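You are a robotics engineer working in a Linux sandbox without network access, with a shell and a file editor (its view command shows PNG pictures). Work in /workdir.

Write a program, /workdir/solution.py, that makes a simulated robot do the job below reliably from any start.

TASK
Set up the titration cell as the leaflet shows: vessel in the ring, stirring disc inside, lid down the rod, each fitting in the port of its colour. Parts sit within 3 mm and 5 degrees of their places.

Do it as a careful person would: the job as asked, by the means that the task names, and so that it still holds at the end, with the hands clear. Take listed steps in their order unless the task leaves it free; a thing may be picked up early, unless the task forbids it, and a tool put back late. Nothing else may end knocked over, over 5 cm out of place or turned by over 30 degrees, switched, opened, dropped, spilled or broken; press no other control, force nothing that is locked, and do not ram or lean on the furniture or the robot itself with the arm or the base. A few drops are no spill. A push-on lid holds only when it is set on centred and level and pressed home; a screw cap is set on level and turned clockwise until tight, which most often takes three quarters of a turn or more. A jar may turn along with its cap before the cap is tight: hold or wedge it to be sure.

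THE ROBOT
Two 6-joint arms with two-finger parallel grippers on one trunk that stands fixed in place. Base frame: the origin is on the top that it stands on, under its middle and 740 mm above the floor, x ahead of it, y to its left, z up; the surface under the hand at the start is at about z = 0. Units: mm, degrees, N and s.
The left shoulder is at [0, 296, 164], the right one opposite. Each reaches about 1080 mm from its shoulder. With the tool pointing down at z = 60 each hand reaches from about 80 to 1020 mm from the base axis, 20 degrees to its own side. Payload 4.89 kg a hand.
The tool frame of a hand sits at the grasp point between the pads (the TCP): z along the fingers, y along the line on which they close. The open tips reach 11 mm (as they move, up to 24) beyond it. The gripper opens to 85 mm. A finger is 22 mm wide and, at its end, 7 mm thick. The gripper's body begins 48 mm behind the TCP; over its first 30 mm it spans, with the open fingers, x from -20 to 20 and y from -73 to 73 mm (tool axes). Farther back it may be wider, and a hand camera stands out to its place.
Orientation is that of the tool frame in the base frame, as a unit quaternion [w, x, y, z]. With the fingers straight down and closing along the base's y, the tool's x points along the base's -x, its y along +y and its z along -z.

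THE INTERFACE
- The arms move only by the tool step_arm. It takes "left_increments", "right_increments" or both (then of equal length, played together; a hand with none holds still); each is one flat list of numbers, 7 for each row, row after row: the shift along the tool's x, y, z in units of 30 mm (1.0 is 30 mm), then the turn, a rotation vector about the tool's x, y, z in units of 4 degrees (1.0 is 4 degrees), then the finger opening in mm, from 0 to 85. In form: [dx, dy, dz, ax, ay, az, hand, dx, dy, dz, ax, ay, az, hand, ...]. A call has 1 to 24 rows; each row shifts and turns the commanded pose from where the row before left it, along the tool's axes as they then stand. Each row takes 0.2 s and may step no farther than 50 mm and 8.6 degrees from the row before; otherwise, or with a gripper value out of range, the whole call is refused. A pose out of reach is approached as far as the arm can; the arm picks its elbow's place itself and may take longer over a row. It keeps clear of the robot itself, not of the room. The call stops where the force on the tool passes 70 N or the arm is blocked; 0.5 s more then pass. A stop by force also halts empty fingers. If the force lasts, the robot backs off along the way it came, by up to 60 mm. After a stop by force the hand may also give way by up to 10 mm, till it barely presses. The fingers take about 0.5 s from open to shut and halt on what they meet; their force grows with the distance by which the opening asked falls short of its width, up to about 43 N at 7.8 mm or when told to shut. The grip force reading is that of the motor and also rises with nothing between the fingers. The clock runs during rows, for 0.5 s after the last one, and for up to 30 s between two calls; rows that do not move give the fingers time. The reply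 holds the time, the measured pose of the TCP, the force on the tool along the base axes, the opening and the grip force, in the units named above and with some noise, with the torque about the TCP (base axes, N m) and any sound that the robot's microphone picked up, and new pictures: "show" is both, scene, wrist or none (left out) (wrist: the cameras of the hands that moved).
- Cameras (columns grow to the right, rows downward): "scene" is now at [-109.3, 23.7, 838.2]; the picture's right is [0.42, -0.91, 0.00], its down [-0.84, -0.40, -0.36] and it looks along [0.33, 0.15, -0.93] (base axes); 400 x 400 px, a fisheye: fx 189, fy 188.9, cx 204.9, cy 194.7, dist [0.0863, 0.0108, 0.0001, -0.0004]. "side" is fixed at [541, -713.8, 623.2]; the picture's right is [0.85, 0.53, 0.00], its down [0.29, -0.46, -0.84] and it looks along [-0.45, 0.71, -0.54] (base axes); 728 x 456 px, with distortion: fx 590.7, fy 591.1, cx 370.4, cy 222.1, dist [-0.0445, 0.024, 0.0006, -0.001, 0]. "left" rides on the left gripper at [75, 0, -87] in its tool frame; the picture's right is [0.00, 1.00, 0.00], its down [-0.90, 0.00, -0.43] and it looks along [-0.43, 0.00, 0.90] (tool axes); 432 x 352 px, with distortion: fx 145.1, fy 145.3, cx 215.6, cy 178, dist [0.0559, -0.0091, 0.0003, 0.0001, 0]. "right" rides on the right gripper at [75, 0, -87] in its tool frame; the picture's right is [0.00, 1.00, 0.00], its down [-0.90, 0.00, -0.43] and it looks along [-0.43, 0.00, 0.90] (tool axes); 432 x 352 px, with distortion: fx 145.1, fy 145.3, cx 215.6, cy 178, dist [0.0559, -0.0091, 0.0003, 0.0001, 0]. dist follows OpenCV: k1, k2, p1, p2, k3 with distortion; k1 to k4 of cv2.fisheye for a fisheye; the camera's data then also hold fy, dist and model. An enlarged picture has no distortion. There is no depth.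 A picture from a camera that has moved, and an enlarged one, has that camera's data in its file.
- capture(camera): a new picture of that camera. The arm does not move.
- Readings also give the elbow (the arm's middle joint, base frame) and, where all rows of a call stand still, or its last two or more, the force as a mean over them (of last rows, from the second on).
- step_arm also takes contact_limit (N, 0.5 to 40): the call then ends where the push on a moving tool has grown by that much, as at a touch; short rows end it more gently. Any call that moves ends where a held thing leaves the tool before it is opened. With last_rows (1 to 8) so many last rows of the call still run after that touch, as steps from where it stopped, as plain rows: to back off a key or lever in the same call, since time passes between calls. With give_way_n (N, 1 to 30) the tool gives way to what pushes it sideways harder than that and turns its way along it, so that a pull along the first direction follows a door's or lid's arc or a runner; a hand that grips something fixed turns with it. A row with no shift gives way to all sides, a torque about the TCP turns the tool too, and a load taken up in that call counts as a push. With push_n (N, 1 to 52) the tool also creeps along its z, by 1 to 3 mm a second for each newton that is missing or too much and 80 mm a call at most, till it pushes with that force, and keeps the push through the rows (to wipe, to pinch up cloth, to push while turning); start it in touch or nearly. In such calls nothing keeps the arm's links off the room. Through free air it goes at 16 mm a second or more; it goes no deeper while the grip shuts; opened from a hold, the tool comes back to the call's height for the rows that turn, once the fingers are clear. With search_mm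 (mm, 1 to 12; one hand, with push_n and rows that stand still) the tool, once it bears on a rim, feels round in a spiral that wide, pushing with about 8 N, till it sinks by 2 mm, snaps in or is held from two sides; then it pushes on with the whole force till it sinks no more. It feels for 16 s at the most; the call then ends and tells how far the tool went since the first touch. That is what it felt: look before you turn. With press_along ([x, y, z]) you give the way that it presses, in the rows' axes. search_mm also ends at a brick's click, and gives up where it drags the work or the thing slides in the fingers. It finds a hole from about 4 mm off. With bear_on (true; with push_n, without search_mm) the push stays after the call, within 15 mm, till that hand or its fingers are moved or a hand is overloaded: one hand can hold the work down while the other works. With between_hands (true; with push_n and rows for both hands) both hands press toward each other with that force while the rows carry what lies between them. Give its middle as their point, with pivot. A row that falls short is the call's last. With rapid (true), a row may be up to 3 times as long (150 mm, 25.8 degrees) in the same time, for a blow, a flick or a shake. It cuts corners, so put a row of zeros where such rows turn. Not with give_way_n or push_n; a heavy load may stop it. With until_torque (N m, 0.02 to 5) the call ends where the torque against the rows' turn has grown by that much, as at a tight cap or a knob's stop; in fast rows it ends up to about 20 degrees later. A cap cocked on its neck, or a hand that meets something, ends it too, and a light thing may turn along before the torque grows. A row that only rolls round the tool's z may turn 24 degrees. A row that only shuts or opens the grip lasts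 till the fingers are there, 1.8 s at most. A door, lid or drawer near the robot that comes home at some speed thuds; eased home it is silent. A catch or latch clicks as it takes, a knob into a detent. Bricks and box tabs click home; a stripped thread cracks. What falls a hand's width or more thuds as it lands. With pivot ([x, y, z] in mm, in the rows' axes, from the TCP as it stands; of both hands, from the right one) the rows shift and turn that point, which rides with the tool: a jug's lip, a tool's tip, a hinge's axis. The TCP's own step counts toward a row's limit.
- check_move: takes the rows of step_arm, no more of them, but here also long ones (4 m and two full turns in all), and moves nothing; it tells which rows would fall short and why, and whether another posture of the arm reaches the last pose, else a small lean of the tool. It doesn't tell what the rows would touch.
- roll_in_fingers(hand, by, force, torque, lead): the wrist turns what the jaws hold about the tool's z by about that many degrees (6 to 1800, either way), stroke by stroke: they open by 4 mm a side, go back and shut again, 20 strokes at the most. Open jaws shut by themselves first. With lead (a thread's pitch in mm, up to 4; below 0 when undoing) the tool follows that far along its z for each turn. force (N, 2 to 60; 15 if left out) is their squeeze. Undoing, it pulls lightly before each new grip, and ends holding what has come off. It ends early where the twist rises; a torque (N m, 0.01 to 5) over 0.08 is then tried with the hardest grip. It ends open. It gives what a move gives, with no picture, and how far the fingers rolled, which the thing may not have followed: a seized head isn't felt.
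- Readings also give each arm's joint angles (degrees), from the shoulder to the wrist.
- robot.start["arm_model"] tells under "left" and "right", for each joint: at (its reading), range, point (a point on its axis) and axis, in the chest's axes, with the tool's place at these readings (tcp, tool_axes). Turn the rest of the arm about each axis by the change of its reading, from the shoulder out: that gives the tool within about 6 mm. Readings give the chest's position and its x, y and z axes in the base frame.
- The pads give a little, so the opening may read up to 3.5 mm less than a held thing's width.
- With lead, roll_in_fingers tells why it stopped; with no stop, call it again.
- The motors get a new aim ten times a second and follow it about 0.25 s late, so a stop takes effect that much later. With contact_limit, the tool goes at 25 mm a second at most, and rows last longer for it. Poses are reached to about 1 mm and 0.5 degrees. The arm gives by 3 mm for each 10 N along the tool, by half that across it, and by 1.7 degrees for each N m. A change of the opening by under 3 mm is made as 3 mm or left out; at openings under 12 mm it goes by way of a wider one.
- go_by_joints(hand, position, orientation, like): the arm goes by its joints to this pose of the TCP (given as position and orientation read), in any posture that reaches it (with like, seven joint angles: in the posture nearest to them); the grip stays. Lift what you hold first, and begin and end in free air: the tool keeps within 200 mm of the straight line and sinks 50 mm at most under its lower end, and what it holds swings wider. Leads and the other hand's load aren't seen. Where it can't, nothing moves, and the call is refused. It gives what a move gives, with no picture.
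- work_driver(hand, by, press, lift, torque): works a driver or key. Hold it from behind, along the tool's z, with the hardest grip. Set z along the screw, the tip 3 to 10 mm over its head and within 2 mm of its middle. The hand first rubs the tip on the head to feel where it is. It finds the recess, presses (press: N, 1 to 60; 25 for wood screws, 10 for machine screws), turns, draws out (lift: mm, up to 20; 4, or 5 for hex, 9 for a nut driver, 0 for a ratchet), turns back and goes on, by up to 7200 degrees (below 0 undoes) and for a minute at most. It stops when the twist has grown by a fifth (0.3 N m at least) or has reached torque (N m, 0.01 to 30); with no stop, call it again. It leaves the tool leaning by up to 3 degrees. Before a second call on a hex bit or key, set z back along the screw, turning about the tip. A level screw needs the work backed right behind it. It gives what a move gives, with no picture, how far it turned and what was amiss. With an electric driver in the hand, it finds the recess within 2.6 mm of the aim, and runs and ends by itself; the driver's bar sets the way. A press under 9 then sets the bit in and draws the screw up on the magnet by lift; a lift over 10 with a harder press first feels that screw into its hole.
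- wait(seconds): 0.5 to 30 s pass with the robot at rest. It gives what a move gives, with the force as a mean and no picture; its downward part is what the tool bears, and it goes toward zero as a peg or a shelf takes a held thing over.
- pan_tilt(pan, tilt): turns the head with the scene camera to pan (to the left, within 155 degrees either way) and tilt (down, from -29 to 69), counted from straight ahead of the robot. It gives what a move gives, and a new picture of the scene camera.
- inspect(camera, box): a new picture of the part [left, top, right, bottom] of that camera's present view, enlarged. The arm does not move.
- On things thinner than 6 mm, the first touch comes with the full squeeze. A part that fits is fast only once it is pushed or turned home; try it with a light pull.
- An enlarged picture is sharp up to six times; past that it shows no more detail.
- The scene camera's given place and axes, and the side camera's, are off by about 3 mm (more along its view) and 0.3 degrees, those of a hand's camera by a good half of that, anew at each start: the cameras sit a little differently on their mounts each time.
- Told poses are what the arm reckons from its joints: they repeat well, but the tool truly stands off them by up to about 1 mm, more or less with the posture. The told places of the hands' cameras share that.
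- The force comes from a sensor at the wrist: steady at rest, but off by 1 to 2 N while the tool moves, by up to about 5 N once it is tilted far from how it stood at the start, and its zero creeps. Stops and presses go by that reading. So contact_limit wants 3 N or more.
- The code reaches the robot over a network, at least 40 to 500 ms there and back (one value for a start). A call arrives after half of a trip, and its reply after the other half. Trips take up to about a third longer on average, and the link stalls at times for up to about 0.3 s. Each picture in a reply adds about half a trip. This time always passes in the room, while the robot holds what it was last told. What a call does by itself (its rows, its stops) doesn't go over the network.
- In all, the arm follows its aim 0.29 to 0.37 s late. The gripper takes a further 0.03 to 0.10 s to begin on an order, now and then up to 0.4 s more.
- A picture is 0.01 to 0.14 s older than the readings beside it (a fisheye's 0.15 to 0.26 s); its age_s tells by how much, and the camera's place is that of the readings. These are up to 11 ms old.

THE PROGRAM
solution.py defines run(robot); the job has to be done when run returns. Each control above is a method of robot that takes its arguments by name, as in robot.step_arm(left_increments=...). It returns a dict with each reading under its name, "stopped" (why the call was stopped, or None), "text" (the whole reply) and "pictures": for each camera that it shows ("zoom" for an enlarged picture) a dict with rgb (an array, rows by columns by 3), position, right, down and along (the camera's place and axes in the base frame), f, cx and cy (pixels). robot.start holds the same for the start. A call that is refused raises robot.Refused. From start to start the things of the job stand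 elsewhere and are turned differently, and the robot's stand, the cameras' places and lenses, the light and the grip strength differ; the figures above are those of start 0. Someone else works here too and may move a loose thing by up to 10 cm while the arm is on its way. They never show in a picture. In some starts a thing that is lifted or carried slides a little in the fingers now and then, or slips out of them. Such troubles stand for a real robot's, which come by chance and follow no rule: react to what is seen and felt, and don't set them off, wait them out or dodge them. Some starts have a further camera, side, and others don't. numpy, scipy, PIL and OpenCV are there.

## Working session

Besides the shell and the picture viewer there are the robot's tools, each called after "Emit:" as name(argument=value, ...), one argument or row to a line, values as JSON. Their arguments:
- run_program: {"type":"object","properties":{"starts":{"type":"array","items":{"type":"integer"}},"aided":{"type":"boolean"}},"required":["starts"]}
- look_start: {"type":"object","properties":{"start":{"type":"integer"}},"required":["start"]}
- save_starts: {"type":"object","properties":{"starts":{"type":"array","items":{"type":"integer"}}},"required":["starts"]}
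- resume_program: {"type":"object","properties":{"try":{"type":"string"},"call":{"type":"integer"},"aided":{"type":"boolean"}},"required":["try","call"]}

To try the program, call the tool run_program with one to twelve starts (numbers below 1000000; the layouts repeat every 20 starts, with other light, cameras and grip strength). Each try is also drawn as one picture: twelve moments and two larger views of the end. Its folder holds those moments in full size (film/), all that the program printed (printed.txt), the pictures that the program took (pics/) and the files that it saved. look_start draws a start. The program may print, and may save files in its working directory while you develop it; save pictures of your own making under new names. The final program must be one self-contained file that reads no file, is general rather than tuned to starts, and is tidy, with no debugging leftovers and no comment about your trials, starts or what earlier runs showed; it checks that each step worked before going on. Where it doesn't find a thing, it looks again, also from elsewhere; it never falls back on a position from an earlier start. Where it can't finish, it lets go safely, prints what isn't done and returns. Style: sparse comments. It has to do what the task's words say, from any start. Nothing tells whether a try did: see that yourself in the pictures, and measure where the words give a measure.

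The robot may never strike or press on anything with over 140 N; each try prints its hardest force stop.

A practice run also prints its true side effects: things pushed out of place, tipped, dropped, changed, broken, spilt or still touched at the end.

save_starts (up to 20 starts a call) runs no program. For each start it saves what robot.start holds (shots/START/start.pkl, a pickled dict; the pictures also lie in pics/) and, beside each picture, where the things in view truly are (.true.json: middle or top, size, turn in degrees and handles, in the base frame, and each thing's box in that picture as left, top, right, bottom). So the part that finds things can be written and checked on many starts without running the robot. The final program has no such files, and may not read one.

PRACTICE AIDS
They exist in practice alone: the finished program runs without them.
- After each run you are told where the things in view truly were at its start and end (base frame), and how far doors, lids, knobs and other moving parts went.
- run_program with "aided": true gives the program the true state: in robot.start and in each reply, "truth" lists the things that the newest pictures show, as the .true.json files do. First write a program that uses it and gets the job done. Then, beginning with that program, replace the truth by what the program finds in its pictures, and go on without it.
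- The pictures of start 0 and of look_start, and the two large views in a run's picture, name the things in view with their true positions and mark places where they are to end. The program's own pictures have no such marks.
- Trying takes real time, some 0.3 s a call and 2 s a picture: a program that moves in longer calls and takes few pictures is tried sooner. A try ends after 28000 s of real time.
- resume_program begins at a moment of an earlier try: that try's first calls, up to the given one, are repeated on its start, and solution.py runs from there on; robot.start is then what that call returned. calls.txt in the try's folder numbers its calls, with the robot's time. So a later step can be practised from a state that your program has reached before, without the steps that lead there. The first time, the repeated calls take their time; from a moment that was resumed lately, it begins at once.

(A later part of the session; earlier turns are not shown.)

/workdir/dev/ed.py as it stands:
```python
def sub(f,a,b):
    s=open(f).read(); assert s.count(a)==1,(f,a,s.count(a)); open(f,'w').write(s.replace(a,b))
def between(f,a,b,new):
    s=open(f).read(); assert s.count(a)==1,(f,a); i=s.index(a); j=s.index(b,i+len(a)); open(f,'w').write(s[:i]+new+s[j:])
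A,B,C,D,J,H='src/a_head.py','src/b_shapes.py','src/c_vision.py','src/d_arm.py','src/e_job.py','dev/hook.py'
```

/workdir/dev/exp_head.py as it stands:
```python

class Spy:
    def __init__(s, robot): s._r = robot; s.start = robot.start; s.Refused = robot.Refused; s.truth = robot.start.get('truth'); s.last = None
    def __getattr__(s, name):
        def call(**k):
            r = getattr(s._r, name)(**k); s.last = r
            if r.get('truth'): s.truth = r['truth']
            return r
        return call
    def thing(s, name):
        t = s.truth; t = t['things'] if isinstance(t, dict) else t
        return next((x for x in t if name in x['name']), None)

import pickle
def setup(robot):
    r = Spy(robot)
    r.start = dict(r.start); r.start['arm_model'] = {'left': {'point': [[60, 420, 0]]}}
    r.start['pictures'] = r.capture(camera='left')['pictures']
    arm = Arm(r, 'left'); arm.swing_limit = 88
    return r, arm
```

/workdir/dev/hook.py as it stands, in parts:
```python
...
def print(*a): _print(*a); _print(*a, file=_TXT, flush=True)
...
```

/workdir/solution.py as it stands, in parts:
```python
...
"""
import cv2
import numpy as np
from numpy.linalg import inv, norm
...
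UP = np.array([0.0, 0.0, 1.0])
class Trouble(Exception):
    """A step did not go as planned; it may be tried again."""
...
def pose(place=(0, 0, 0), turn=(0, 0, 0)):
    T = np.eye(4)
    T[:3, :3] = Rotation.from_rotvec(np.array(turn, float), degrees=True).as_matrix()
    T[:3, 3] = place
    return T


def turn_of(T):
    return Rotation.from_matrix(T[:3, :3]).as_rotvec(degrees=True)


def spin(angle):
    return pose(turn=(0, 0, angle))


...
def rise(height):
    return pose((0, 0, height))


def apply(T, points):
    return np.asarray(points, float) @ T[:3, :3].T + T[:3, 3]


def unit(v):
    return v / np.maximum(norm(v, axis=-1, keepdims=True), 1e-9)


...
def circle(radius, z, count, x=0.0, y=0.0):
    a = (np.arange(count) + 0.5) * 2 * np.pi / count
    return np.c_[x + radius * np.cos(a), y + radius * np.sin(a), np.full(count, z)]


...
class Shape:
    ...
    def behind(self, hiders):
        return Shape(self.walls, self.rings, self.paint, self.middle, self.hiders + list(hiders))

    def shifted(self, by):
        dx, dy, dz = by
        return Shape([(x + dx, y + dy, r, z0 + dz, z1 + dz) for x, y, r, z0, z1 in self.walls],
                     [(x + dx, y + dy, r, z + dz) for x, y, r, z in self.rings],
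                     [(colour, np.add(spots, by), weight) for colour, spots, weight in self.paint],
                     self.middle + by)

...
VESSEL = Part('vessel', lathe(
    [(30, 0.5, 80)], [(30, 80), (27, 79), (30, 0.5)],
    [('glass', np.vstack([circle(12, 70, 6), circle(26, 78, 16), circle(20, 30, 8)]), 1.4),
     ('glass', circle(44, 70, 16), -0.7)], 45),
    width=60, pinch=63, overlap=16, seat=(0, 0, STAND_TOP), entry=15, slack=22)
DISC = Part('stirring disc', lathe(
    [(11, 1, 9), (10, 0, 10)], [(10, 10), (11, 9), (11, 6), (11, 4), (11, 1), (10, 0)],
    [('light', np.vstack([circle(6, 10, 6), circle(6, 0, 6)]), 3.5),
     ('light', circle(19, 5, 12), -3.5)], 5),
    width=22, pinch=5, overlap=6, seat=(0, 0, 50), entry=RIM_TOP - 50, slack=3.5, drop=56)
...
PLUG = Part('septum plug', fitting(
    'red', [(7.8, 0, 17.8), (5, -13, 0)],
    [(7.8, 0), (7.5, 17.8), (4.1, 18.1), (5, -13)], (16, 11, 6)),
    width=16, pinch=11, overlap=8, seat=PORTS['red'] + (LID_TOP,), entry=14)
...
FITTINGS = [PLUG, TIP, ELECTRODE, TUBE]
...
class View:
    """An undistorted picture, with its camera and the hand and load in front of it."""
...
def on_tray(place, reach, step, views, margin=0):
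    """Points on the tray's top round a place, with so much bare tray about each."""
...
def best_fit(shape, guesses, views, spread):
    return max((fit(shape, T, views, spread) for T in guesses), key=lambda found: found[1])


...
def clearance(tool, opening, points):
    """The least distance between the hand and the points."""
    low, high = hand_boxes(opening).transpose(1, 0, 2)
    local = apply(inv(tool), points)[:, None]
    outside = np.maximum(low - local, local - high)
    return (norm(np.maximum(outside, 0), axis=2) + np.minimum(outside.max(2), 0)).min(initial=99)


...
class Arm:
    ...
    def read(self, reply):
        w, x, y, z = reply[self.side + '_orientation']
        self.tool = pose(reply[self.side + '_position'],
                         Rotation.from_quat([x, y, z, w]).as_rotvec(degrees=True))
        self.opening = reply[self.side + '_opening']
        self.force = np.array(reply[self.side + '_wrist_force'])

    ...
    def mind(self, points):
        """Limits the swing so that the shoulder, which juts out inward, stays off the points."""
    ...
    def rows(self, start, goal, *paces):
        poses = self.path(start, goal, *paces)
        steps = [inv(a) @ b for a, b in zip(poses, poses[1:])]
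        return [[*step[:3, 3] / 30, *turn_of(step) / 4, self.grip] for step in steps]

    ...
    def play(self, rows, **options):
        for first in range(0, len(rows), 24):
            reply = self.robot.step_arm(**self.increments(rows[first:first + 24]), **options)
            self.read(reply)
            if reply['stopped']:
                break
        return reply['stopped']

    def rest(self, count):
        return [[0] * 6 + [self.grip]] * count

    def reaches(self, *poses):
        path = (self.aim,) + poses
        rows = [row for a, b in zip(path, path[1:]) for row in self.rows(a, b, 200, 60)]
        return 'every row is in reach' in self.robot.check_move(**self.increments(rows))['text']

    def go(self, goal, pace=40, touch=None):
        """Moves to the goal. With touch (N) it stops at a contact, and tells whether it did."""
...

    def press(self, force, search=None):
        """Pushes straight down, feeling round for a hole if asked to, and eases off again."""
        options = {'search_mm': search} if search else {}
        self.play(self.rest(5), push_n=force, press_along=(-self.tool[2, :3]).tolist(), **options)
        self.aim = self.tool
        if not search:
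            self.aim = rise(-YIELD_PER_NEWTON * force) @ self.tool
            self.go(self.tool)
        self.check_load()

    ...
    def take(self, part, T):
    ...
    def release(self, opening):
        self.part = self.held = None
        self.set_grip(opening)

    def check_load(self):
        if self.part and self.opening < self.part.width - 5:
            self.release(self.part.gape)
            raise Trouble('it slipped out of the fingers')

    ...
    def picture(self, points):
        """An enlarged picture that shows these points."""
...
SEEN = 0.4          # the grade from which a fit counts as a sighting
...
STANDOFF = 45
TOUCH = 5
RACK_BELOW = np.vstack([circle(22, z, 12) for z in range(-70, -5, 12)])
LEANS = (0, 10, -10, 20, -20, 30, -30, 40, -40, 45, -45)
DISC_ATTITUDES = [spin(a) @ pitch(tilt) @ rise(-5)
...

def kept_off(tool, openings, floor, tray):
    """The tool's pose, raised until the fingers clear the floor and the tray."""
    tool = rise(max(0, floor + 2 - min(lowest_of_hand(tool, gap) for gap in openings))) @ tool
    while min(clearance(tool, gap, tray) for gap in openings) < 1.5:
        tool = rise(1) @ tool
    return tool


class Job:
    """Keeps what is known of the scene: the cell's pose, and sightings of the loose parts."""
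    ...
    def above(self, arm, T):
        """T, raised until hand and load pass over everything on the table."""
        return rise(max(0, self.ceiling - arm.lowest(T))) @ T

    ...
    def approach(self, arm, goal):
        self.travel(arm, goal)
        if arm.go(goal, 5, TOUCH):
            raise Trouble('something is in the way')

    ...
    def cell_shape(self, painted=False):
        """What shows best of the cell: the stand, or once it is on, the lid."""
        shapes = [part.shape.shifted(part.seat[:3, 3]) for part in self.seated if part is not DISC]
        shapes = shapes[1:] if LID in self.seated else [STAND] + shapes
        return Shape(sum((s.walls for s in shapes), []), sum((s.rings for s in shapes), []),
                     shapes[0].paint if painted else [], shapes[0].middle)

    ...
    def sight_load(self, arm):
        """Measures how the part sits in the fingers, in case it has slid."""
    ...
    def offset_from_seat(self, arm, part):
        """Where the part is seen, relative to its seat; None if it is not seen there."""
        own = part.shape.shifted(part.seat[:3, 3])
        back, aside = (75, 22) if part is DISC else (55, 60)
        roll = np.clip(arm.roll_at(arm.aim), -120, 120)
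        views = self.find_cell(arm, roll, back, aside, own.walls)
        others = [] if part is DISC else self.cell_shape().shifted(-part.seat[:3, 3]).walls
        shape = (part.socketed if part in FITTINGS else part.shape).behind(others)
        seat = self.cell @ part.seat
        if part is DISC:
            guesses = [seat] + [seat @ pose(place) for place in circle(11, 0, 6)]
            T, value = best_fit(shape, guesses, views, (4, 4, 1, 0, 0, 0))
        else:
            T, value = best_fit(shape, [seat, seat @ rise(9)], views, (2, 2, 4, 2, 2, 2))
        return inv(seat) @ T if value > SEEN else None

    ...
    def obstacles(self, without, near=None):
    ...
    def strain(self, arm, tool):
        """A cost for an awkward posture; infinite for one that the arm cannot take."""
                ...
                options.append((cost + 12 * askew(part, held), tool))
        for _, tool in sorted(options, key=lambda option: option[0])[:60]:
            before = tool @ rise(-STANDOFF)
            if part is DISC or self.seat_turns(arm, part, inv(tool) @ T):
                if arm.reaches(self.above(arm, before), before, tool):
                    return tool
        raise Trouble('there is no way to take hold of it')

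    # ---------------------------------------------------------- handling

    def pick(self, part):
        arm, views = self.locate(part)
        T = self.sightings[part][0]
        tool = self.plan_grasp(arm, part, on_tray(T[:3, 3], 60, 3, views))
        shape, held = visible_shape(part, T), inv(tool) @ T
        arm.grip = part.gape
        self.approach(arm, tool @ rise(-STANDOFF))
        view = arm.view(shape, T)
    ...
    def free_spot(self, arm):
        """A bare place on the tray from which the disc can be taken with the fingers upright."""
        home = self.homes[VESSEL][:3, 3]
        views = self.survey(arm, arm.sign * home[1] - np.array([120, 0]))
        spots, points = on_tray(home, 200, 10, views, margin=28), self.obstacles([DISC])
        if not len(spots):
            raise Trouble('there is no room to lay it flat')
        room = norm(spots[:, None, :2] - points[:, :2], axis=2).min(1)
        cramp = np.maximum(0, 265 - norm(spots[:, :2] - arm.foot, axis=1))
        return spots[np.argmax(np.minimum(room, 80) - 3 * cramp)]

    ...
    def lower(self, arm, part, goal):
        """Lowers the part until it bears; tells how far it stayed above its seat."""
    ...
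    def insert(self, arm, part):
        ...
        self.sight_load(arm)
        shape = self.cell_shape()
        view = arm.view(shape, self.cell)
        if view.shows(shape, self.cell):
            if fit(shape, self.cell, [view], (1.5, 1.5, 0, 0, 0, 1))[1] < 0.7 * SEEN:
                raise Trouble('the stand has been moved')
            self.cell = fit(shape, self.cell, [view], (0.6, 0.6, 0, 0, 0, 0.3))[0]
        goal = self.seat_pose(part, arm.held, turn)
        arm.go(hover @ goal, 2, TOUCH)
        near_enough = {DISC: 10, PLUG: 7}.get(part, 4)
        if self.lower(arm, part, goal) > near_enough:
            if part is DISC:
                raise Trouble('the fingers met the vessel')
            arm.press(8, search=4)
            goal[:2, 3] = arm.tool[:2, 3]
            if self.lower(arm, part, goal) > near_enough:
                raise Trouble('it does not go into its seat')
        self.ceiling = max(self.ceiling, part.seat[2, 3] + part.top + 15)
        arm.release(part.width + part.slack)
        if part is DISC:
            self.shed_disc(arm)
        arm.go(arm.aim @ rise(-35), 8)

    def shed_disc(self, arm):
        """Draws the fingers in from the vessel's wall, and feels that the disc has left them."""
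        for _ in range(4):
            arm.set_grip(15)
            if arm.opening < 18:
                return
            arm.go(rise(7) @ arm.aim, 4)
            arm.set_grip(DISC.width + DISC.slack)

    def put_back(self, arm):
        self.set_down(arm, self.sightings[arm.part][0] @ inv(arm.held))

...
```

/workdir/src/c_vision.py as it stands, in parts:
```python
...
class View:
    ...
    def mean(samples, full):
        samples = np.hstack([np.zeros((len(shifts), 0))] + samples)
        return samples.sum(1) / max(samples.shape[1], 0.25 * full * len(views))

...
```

View /workdir/v/a.png

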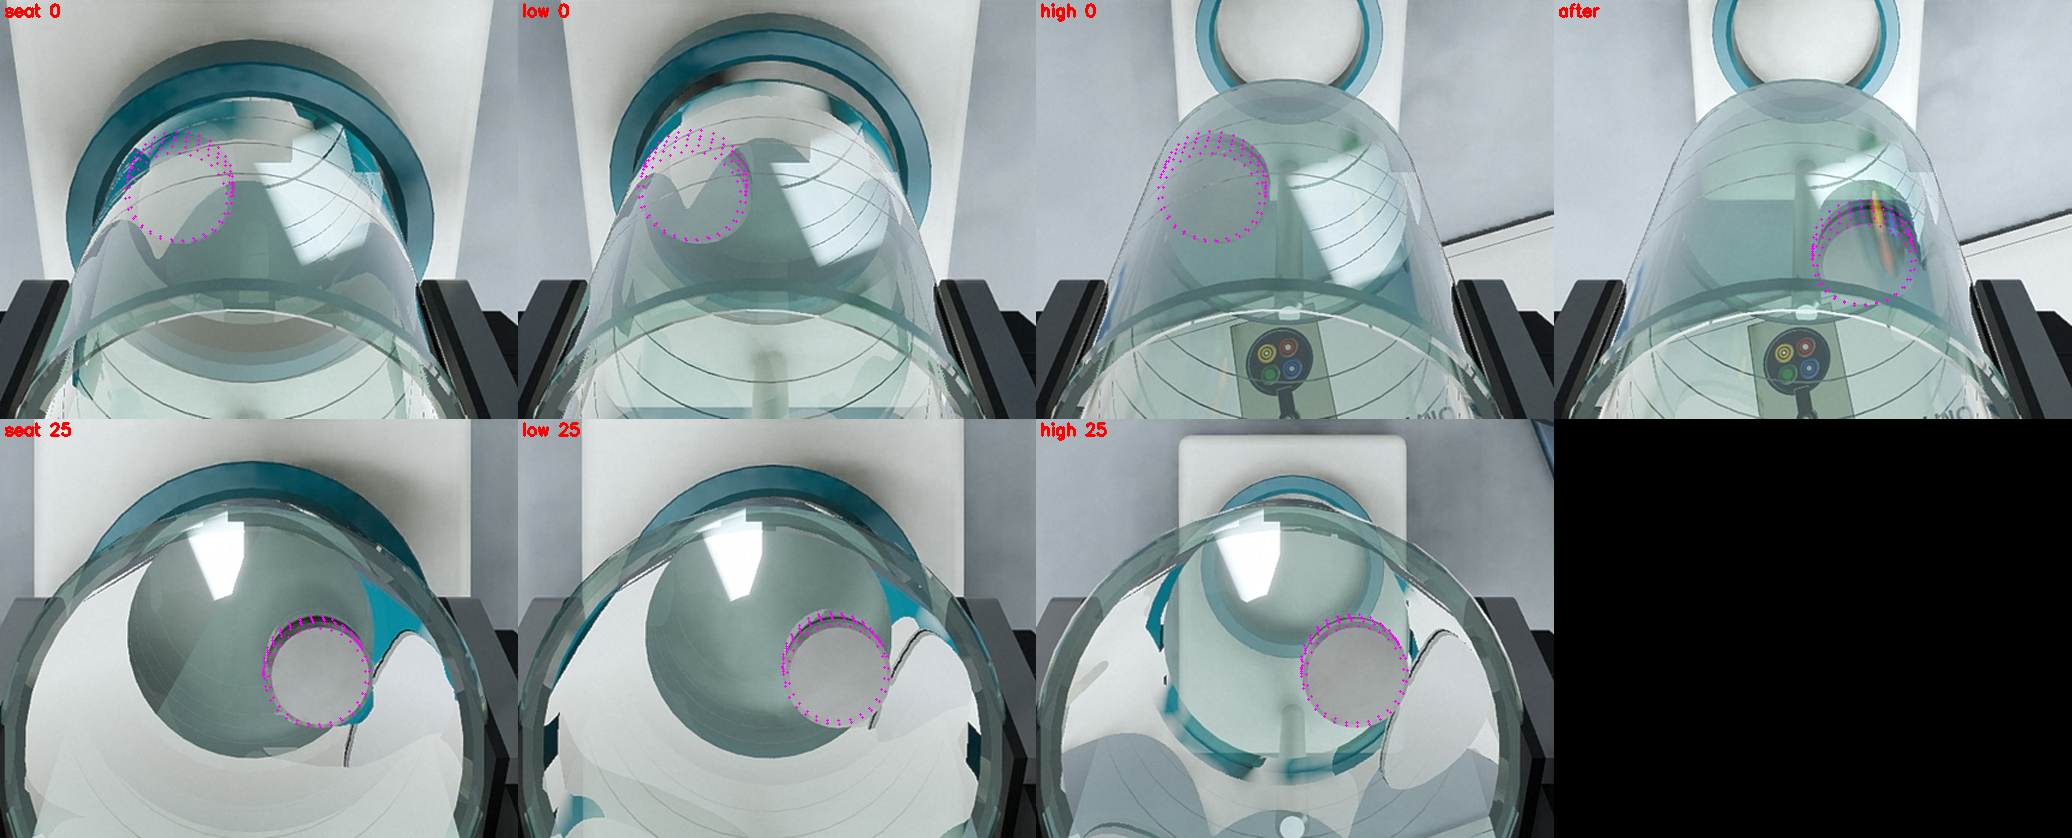

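```bash
cd /workdir && cat > /tmp/e.py <<'E'
exec(open('dev/ed.py').read())
sub(D,'''    def press(self, force, search=None):''','''    def rock(self, far, dwell=0):
        """Swings to the pose far and straight back."""
        there, back = self.rows(self.aim, far, 40), self.rows(far, self.aim, 40)
        if self.play(there + self.rest(dwell) + back + self.rest(2)):
            self.aim = self.tool
            self.check_load()
            raise Trouble(f'the {self.side} arm was stopped')

    def press(self, force, search=None):''')
sub(J,'''def kept_off(''','''def tipping(way, angle):
    """Tips the vessel about the disc's level, so that its floor slopes down this way."""
    return rise(9) @ pose(turn=angle * unit(np.cross(UP, way))) @ rise(-9)


def disc_on(floor, shape, views):
    """Where the disc lies flat on the vessel's floor, relative to its middle, or None."""
    guesses = [floor] + [floor @ pose(place) for place in circle(11, 0, 6)]
    T, value = best_fit(shape, guesses, views, (4, 4, 1, 0, 0, 0))
    return inv(floor) @ T if value > SEEN else None


def kept_off(''')
sub(J,'''        others = [] if part is DISC else self.cell_shape().shifted(-part.seat[:3, 3]).walls
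        shape = (part.socketed if part in FITTINGS else part.shape).behind(others)
        seat = self.cell @ part.seat
        if part is DISC:
            guesses = [seat] + [seat @ pose(place) for place in circle(11, 0, 6)]
            T, value = best_fit(shape, guesses, views, (4, 4, 1, 0, 0, 0))
        else:
            T, value = best_fit(shape, [seat, seat @ rise(9)], views, (2, 2, 4, 2, 2, 2))
        return''','''        seat = self.cell @ part.seat
        if part is DISC:
            return disc_on(seat, DISC.shape, views)
        others = self.cell_shape().shifted(-part.seat[:3, 3]).walls
        shape = (part.socketed if part in FITTINGS else part.shape).behind(others)
        T, value = best_fit(shape, [seat, seat @ rise(9)], views, (2, 2, 4, 2, 2, 2))
        return''')
sub(J,'''    # ---------------------------------------------------------- handling
''','''    def plan_tipping(self, arm):
        """A hold on the seated vessel that lets the camera look in, and a lift to tip it freely."""
        seat = self.cell @ VESSEL.seat
        points = self.obstacles([VESSEL], seat[:3, 3])
        options = []
        for turn, lift in itertools.product(range(0, 360, 15), (32, 52, 72)):
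            hold = VESSEL.hold(turn, 25)
            tools = [seat @ hold @ rise(-back) for back in (STANDOFF, 20, 0)]
            tipped = [rise(lift) @ seat @ tipping(way, STEEPEST) @ hold for way in circle(1, 0, 8)]
            room = min([clearance(T, VESSEL.gape, points) for T in tools]
                       + [clearance(T, VESSEL.width, points) for T in tipped])
            cost = max(self.strain(arm, T) for T in tools + tipped) + lift / 40
            if room > 5 and np.isfinite(cost):
                options.append((cost, lift, tools, tipped))
        for _, lift, tools, tipped in sorted(options, key=lambda option: option[0]):
            if arm.reaches(self.above(arm, tools[0]), *tools, *tipped):
                return tools[-1], lift
        raise Trouble('there is no way to tip the vessel')

    # ---------------------------------------------------------- handling
''')
sub(J,'''    def put_back(self, arm):''','''    def centre_disc(self, arm):
        """Lifts the vessel, coaxes the disc to the middle of its floor, and sets it back."""
        tool, lift = self.plan_tipping(arm)
        arm.grip = VESSEL.gape
        self.approach(arm, tool @ rise(-STANDOFF))
        if arm.go(tool, 4, TOUCH):
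            raise Trouble('a finger met the vessel')
        arm.take(VESSEL, self.cell @ VESSEL.seat)
        self.seated.remove(VESSEL)
        arm.go(rise(lift) @ arm.aim, 10)
        self.coax_disc(arm)
        self.sight_load(arm)
        goal = self.cell @ VESSEL.seat @ inv(arm.held)
        arm.go(rise(VESSEL.entry + 7) @ goal, 4, TOUCH)
        self.seat_load(arm, goal)

    def coax_disc(self, arm):
        """Tips the vessel in short pulses; the disc's slide grows with the square of the excess."""
        angle, last = SLIDES_FROM, None
        for count in range(30):
            vessel = arm.tool @ arm.held
            view = View(arm.picture(apply(vessel, circle(32, 14, 12))), arm)
            view.load = None
            offset = disc_on(vessel @ inv(VESSEL.seat) @ DISC.seat, DISC.shaded, [view])
            level = arm.aim @ arm.held
            if offset is None:
                arm.rock(level @ tipping(spin(137 * count)[:3, 0], STEEPEST) @ inv(arm.held), 3)
                last = None
                continue
            place = offset[:2, 3]
            if norm(place) < 1.2:
                return
            gone = 0 if last is None else max(0, (last - place) @ unit(last))
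            angle = np.clip(angle + GAIN * (np.sqrt(0.8 * norm(place)) - np.sqrt(gone)), 12, STEEPEST)
            arm.rock(level @ tipping((*-place, 0), angle) @ inv(arm.held))
            last = place

    def put_back(self, arm):''')
between(J,'''        arm.go(hover @ goal, 2, TOUCH)
''','''    def shed_disc''','''        arm.go(hover @ goal, 2, TOUCH)
        self.seat_load(arm, goal)

    def seat_load(self, arm, goal):
        """Lowers the load into its seat, feeling for it if need be, and lets go."""
        part = arm.part
        near_enough = {DISC: 10, PLUG: 7}.get(part, 4)
        if self.lower(arm, part, goal) > near_enough:
            if part is DISC:
                raise Trouble('the fingers met the vessel')
            arm.press(8, search=4)
            goal[:2, 3] = arm.tool[:2, 3]
            if self.lower(arm, part, goal) > near_enough:
                raise Trouble('it does not go into its seat')
        self.ceiling = max(self.ceiling, part.seat[2, 3] + part.top + 15)
        arm.release(part.width + part.slack)
        if part is DISC:
            self.shed_disc(arm)
        arm.go(arm.aim @ rise(-35), 8)

''')
sub(J,'''TOUCH = 5
''','''TOUCH = 5
SLIDES_FROM, STEEPEST, GAIN = 17, 24, 0.6
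''')
sub(A,'''import cv2
''','''import itertools

import cv2
''')
sub(J,'''        spots, points = on_tray(home, 200, 10, views, margin=28), self.obstacles([DISC])
''','''        spots, points = on_tray(home, 200, 10, views, margin=28), self.obstacles([DISC])
        arm.mind(points)
''')
E
python /tmp/e.py; cat > dev/exp_tilt.py <<'E'
def run(robot):
    r, arm = setup(robot)
    arm.correction = pose([1.84,-3.17,-1.14],[-0.19,-0.06,0])
    job = Job.__new__(Job); job.cell = pose((341.1,-43.4,0)) @ spin(-112.9); job.seated = [VESSEL]; job.sightings, job.homes, job.blocked = {}, {}, []
    job.ceiling = 175
    out = open('tilt.txt', 'w'); shots = []
    def truth():
        T = arm.tool @ arm.held
        return apply(inv(T), r.thing('disc')['centre']).round(1)[:2]
    def see():
        vessel = arm.tool @ arm.held
        view = View(arm.picture(apply(vessel, circle(32, 14, 12))), arm); view.load = None
        o = disc_on(vessel @ rise(4), DISC.shaded, [view])
        return None if o is None else o[:2, 3].round(1)
    def coax(arm):
        rng = np.random.default_rng(1)
        for n in range(60):
            level = arm.aim @ arm.held
            p = see(); t = truth()
            angle = [18, 19, 20, 21, 22, 23][n % 6]
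            if p is None: print('unseen', t, file=out); p = t
            if norm(p) < 9:
                way = spin(rng.uniform(0, 360))[:3, 0]
                arm.rock(level @ tipping(way, 22) @ inv(arm.held), 3); p = see(); t = truth()
                if p is None: print('unseen', t, file=out); p = t
            arm.rock(level @ tipping((*-p, 0), angle) @ inv(arm.held))
            q = see(); u = truth()
            if q is None: print('unseen', u, file=out); q = u
            e = unit(-p)
            print(angle, 'dir', round(np.degrees(np.arctan2(e[1], e[0]))), 'gone', round((q - p) @ e, 1), 'aside', round(float(np.cross(e, q - p)), 1), 'seen', q, 'true', u, file=out, flush=True)
    job.coax_disc = coax
    job.centre_disc(arm)
E
cat src/*.py dev/exp_head.py dev/exp_tilt.py > solution.py; python -m py_compile solution.py
```

```text
(no output)
```

Emit:
resume_program(
  try="031_start43",
  call=97,
  aided=true,
)

```text
start 43: the program ran to its end; ended at 627 s after 290 calls; force stops 0; side effects: none; picture: runs/036_start43/film.png
truly, at the start (base frame, mm): titration stand middle [353.0, -49.0, 80.0], turned -113.0 degrees; titration vessel middle [376.0, 301.0, 46.0], turned -47.0 degrees; stirring disc middle [283.0, 251.0, 13.0], turned -92.0 degrees; cell lid middle [325.0, 118.0, 22.0], turned -80.0 degrees; septum plug middle [311.0, -348.0, 76.0], turned -115.0 degrees; dosing tip middle [347.0, -272.0, 61.0], turned -115.0 degrees; platinum electrode middle [293.0, -386.0, 69.0], turned -115.0 degrees; drying tube middle [329.0, -310.0, 102.0], turned -115.0 degrees; titration cell leaflet middle [590.0, -25.0, 133.0], turned -94.0 degrees; lens wipe box middle [640.0, -560.0, 35.0], turned -97.0 degrees; fitting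 holder middle [317.0, -327.0, 37.0], turned -115.0 degrees
truly, at the end (base frame, mm): titration stand middle [353.0, -49.0, 80.0], turned -113.0 degrees; titration vessel middle [340.0, -43.0, 86.0], turned -100.0 degrees; stirring disc middle [335.0, -39.0, 55.0], turned -99.0 degrees; cell lid middle [325.0, 118.0, 22.0], turned -80.0 degrees; septum plug middle [311.0, -348.0, 76.0], turned -115.0 degrees; dosing tip middle [347.0, -272.0, 61.0], turned -115.0 degrees; platinum electrode middle [293.0, -386.0, 69.0], turned -115.0 degrees; drying tube middle [329.0, -310.0, 102.0], turned -115.0 degrees; titration cell leaflet middle [590.0, -25.0, 133.0], turned -94.0 degrees; cell parts holder middle [320.0, 190.0, 4.0], turned -92.0 degrees; fitting holder middle [317.0, -327.0, 37.0], turned -115.0 degrees
```

```bash
cd /workdir && python - <<'E'
import re,numpy as np
rows={}; err=[]
for l in open('runs/036_start43/tilt.txt'):
    if l.startswith('unseen'): print(l.strip()); continue
    v=[float(x) for x in re.findall(r'-?\d+\.?\d*',l)]
    rows.setdefault(v[0],[]).append((int(v[1]),v[2],v[3])); err.append((v[4]-v[6],v[5]-v[7]))
for a in sorted(rows): print(a,' '.join(f'{d}:{g}/{s}' for d,g,s in sorted(rows[a])))
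err=np.array(err); print(err.mean(0),err.std(0),np.abs(err-err.mean(0)).max(0))
E
```

```text
18.0 -146:7.2/0.2 -110:8.0/-0.0 -94:7.7/-0.3 13:7.8/0.6 57:6.0/-0.3 97:4.3/-0.4 124:5.0/-0.4 149:32.7/-0.2 169:5.5/-0.1 170:5.2/-0.2
19.0 -166:7.4/-0.1 -90:8.1/-0.2 -31:6.9/0.0 9:6.8/0.7 58:6.6/-0.0 64:6.1/0.3 99:6.1/-0.5 126:6.4/-0.2 170:7.0/0.1 171:7.1/0.0
20.0 -169:9.0/0.0 -79:8.8/-0.3 -70:10.1/0.1 -32:8.6/0.6 4:8.5/0.7 10:7.7/0.4 89:7.7/-0.2 93:6.7/-0.2 102:7.0/-0.3 136:7.8/-0.4
21.0 -119:11.1/0.0 -74:10.3/-0.2 -45:9.7/0.5 -32:9.1/0.2 3:8.4/0.3 7:8.9/0.3 94:8.5/-0.2 103:8.6/-0.5 113:7.4/-0.3 169:8.4/-0.6
22.0 -108:11.3/-0.1 -10:9.7/0.5 3:9.9/0.3 15:9.2/0.6 19:10.5/0.6 38:8.7/0.2 41:8.6/0.1 41:9.8/0.2 114:8.7/-0.2 157:9.5/-0.1
23.0 -151:12.5/0.0 -63:11.6/-0.2 -58:11.5/0.5 -48:10.9/0.6 -40:11.3/0.8 -19:11.2/0.1 -5:10.1/0.0 74:9.1/0.1 77:10.2/-0.3 178:10.8/-0.1
[-0.535       0.10333333] [0.33357908 0.31515428] [0.735      0.70333333]
```

```bash
cd /workdir && grep -n "32.7" runs/036_start43/tilt.txt; cat > /tmp/e.py <<'E'
exec(open('dev/ed.py').read())
sub(D,'''        """Swings to the pose far and straight back."""
        there, back = self.rows(self.aim, far, 40), self.rows(far, self.aim, 40)
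''','''        """Swings to the pose far in three rows, and straight back."""
        paces = 50, norm(turn_of(inv(self.aim) @ far)) / 2.5
        there, back = self.rows(self.aim, far, *paces), self.rows(far, self.aim, *paces)
''')
sub('dev/exp_tilt.py','[18, 19, 20, 21, 22, 23][n % 6]','[12, 13, 14, 15, 16, 17, 18][n % 7]')
sub('dev/exp_tilt.py','range(60)','range(63)')
sub('dev/exp_tilt.py',"            arm.rock(level @ tipping((*-p, 0), angle) @ inv(arm.held))\n","            t0 = r.last['time']; arm.rock(level @ tipping((*-p, 0), angle) @ inv(arm.held)); dt = r.last['time'] - t0\n")
sub('dev/exp_tilt.py',"'true', u, file","'true', u, round(dt, 2), file")
E
python /tmp/e.py; cat src/*.py dev/exp_head.py dev/exp_tilt.py > solution.py; python -m py_compile solution.py; cat > dev/tilt_sum.py <<'E'
import re,sys,glob,numpy as np
rows={}; err=[]; dts=[]
for l in open(glob.glob(f'runs/{sys.argv[1]}*/tilt.txt')[0]):
    if l.startswith('unseen'): print(l.strip()); continue
    v=[float(x) for x in re.findall(r'-?\d+\.?\d*',l)]
    rows.setdefault(v[0],[]).append((int(v[1]),v[2],v[3])); err.append((v[4]-v[6],v[5]-v[7])); dts.append(v[8])
for a in sorted(rows): print(a,' '.join(f'{d}:{g}' for d,g,s in sorted(rows[a])))
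err=np.array(err); print(err.mean(0),err.std(0),np.abs(err-err.mean(0)).max(0), min(dts), max(dts))
E
```

```text
1:18 dir 149 gone 32.7 aside -0.2 seen [-13.9   8.6] true [-13.6   8.4]
```

Emit:
resume_program(
  try="031_start43",
  call=97,
  aided=true,
)

```text
start 43: the program crashed; ended at 192 s after 9 calls; force stops 0; side effects: tc vessel is still touched; picture: runs/037_start43/film.png
truly, at the start (base frame, mm): titration stand middle [353.0, -49.0, 80.0], turned -113.0 degrees; titration vessel middle [376.0, 301.0, 46.0], turned -47.0 degrees; stirring disc middle [283.0, 251.0, 13.0], turned -92.0 degrees; cell lid middle [325.0, 118.0, 22.0], turned -80.0 degrees; septum plug middle [311.0, -348.0, 76.0], turned -115.0 degrees; dosing tip middle [347.0, -272.0, 61.0], turned -115.0 degrees; platinum electrode middle [293.0, -386.0, 69.0], turned -115.0 degrees; drying tube middle [329.0, -310.0, 102.0], turned -115.0 degrees; titration cell leaflet middle [590.0, -25.0, 133.0], turned -94.0 degrees; lens wipe box middle [640.0, -560.0, 35.0], turned -97.0 degrees; fitting holder middle [317.0, -327.0, 37.0], turned -115.0 degrees
truly, at the end (base frame, mm): titration stand middle [353.0, -49.0, 80.0], turned -113.0 degrees; titration vessel middle [340.0, -44.0, 138.0], turned -101.0 degrees; stirring disc middle [327.0, -53.0, 107.0], turned -115.0 degrees; cell lid middle [325.0, 118.0, 22.0], turned -80.0 degrees; septum plug middle [311.0, -348.0, 76.0], turned -115.0 degrees; dosing tip middle [347.0, -272.0, 61.0], turned -115.0 degrees; platinum electrode middle [293.0, -386.0, 69.0], turned -115.0 degrees; drying tube middle [329.0, -310.0, 102.0], turned -115.0 degrees; titration cell leaflet middle [590.0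, -25.0, 133.0], turned -94.0 degrees; cell parts holder middle [320.0, 190.0, 4.0], turned -92.0 degrees; fitting holder middle [317.0, -327.0, 37.0], turned -115.0 degrees
Traceback (most recent call last):
  File "solution.py", line 1440, in run
    job.centre_disc(arm)
    ~~~~~~~~~~~~~~~^^^^^
  File "solution.py", line 1292, in centre_disc
    self.coax_disc(arm)
    ~~~~~~~~~~~~~~^^^^^
  File "solution.py", line 1434, in coax
    t0 = r.last['time']; arm.rock(level @ tipping((*-p, 0), angle) @ inv(arm.held)); dt = r.last['time'] - t0
         ~~~~~~^^^^^^^^
KeyError: 'time'
```

```bash
cd /workdir && python dev/tilt_sum.py 037; grep -E "calibrate left|offset_from_seat (vessel|stirring)" runs/031_start42/printed.txt | cut -c1-200
```

```text
[ 20    33] calibrate left [-1.02, -0.11, -1.43, -0.18, -0.04, -0.09] cell [348.5 -62.9   0.   -0.   -0.   19.5] (5.7s)
[ 62    96] offset_from_seat vessel [ 0.2  0.3 -0.5 -0.2 -0.1  0. ] g0.82 #38 (0.3s)
[ 97   149] offset_from_seat stirring disc [-6.9 12.6  0.6  0.   0.   0. ] g0.53 #127 (0.6s)/workdir/dev/tilt_sum.py:8: RuntimeWarning: Mean of empty slice.
  err=np.array(err); print(err.mean(0),err.std(0),np.abs(err-err.mean(0)).max(0), min(dts), max(dts))
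numpy/_core/_methods.py:144: RuntimeWarning: invalid value encountered in scalar divide
  ret = ret.dtype.type(ret / rcount)
numpy/_core/_methods.py:222: RuntimeWarning: Degrees of freedom <= 0 for slice
  ret = _var(a, axis=axis, dtype=dtype, out=out, ddof=ddof,
numpy/_core/_methods.py:180: RuntimeWarning: invalid value encountered in divide
  arrmean = um.true_divide(arrmean, div, out=arrmean,
numpy/_core/_methods.py:214: RuntimeWarning: invalid value encountered in scalar divide
  ret = ret.dtype.type(ret / rcount)
Traceback (most recent call last):
  File "/workdir/dev/tilt_sum.py", line 8, in <module>
    err=np.array(err); print(err.mean(0),err.std(0),np.abs(err-err.mean(0)).max(0), min(dts), max(dts))
                                                    ~~~~~~~~~~~~~~~~~~~~~~~~~~~^^^
ValueError: zero-size array to reduction operation maximum which has no identity
```

```bash
cd /workdir && sed -n 104,122p runs/036_start43/calls.txt | tr '\n' ';'; sed -i "s/r = getattr(s._r, name)(\*\*k); s.last = r/r = getattr(s._r, name)(**k); s.last = r if 'time' in r else s.last/" dev/exp_head.py; cat src/*.py dev/exp_head.py dev/exp_tilt.py > solution.py; python -m py_compile solution.py
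```

```text
104 189.3 s step_arm;105 191.6 s step_arm;106 191.9 s inspect;107 194.9 s step_arm;108 195.2 s inspect;109 195.9 s inspect;110 198.8 s step_arm;111 199.2 s inspect;112 199.9 s inspect;113 202.8 s step_arm;114 203.2 s inspect;115 203.9 s inspect;116 207.4 s step_arm;117 207.7 s inspect;118 210.7 s step_arm;119 211.0 s inspect;120 211.7 s inspect;121 215.2 s step_arm;122 215.5 s inspect;
```

Emit:
resume_program(
  try="031_start43",
  call=97,
  aided=true,
)

```text
start 43: the program ran to its end; ended at 513 s after 237 calls; force stops 0; side effects: none; picture: runs/038_start43/film.png
truly, at the start (base frame, mm): titration stand middle [353.0, -49.0, 80.0], turned -113.0 degrees; titration vessel middle [376.0, 301.0, 46.0], turned -47.0 degrees; stirring disc middle [283.0, 251.0, 13.0], turned -92.0 degrees; cell lid middle [325.0, 118.0, 22.0], turned -80.0 degrees; septum plug middle [311.0, -348.0, 76.0], turned -115.0 degrees; dosing tip middle [347.0, -272.0, 61.0], turned -115.0 degrees; platinum electrode middle [293.0, -386.0, 69.0], turned -115.0 degrees; drying tube middle [329.0, -310.0, 102.0], turned -115.0 degrees; titration cell leaflet middle [590.0, -25.0, 133.0], turned -94.0 degrees; lens wipe box middle [640.0, -560.0, 35.0], turned -97.0 degrees; fitting holder middle [317.0, -327.0, 37.0], turned -115.0 degrees
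truly, at the end (base frame, mm): titration stand middle [353.0, -49.0, 80.0], turned -113.0 degrees; titration vessel middle [340.0, -44.0, 86.0], turned -100.0 degrees; stirring disc middle [346.0, -50.0, 55.0], turned -151.0 degrees; cell lid middle [325.0, 118.0, 22.0], turned -80.0 degrees; septum plug middle [311.0, -348.0, 76.0], turned -115.0 degrees; dosing tip middle [347.0, -272.0, 61.0], turned -115.0 degrees; platinum electrode middle [293.0, -386.0, 69.0], turned -115.0 degrees; drying tube middle [329.0, -310.0, 102.0], turned -115.0 degrees; titration cell leaflet middle [590.0, -25.0, 133.0], turned -94.0 degrees; cell parts holder middle [320.0, 190.0, 4.0], turned -92.0 degrees; fitting holder middle [317.0, -327.0, 37.0], turned -115.0 degrees
```

```bash
cd /workdir && python dev/tilt_sum.py 038 2>&1 | tail -12; head -4 runs/038*/tilt.txt
```

```text
12.0 -89:1.3 -70:0.8 -63:1.3 -49:0.8 -36:0.6 6:0.8 117:0.6 150:0.5 162:0.7
13.0 -87:2.8 -70:1.7 -65:1.3 -49:0.6 -38:1.0 6:0.6 116:0.6 149:0.4 164:0.9
14.0 -156:2.8 -87:2.4 -69:2.1 -66:1.4 -49:1.8 -36:1.6 7:0.5 116:0.7 149:0.8
15.0 -165:2.4 -156:3.5 -68:2.6 -52:2.4 -51:2.3 -36:1.5 -12:1.3 118:1.8 148:1.1
16.0 -164:3.8 -158:4.5 -53:3.6 -51:3.8 -37:3.7 -18:2.8 -11:2.5 11:2.7 148:1.6
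17.0 -52:4.8 -37:5.1 -18:5.0 -12:4.2 12:3.6 94:3.3 111:3.0 149:28.5 170:3.9
18.0 -113:7.6 -34:5.5 8:5.6 10:6.5 93:4.7 112:28.9 115:4.9 163:6.4 169:6.0
[-0.42222222  0.21428571] [0.33591592 0.26238052] [0.72222222 0.61428571] 3.1 4.0
12 dir 150 gone 0.5 aside 0.3 seen [13.5 -8.2] true [14.2 -8.7] 3.3
13 dir 149 gone 0.4 aside -0.0 seen [13.4 -8.1] true [13.1 -8.3] 3.9
14 dir 149 gone 0.8 aside 0.1 seen [12.7 -7.8] true [12.9 -7.8] 4.0
15 dir 148 gone 1.1 aside 0.1 seen [11.7 -7.3] true [12. -8.] 3.9
```

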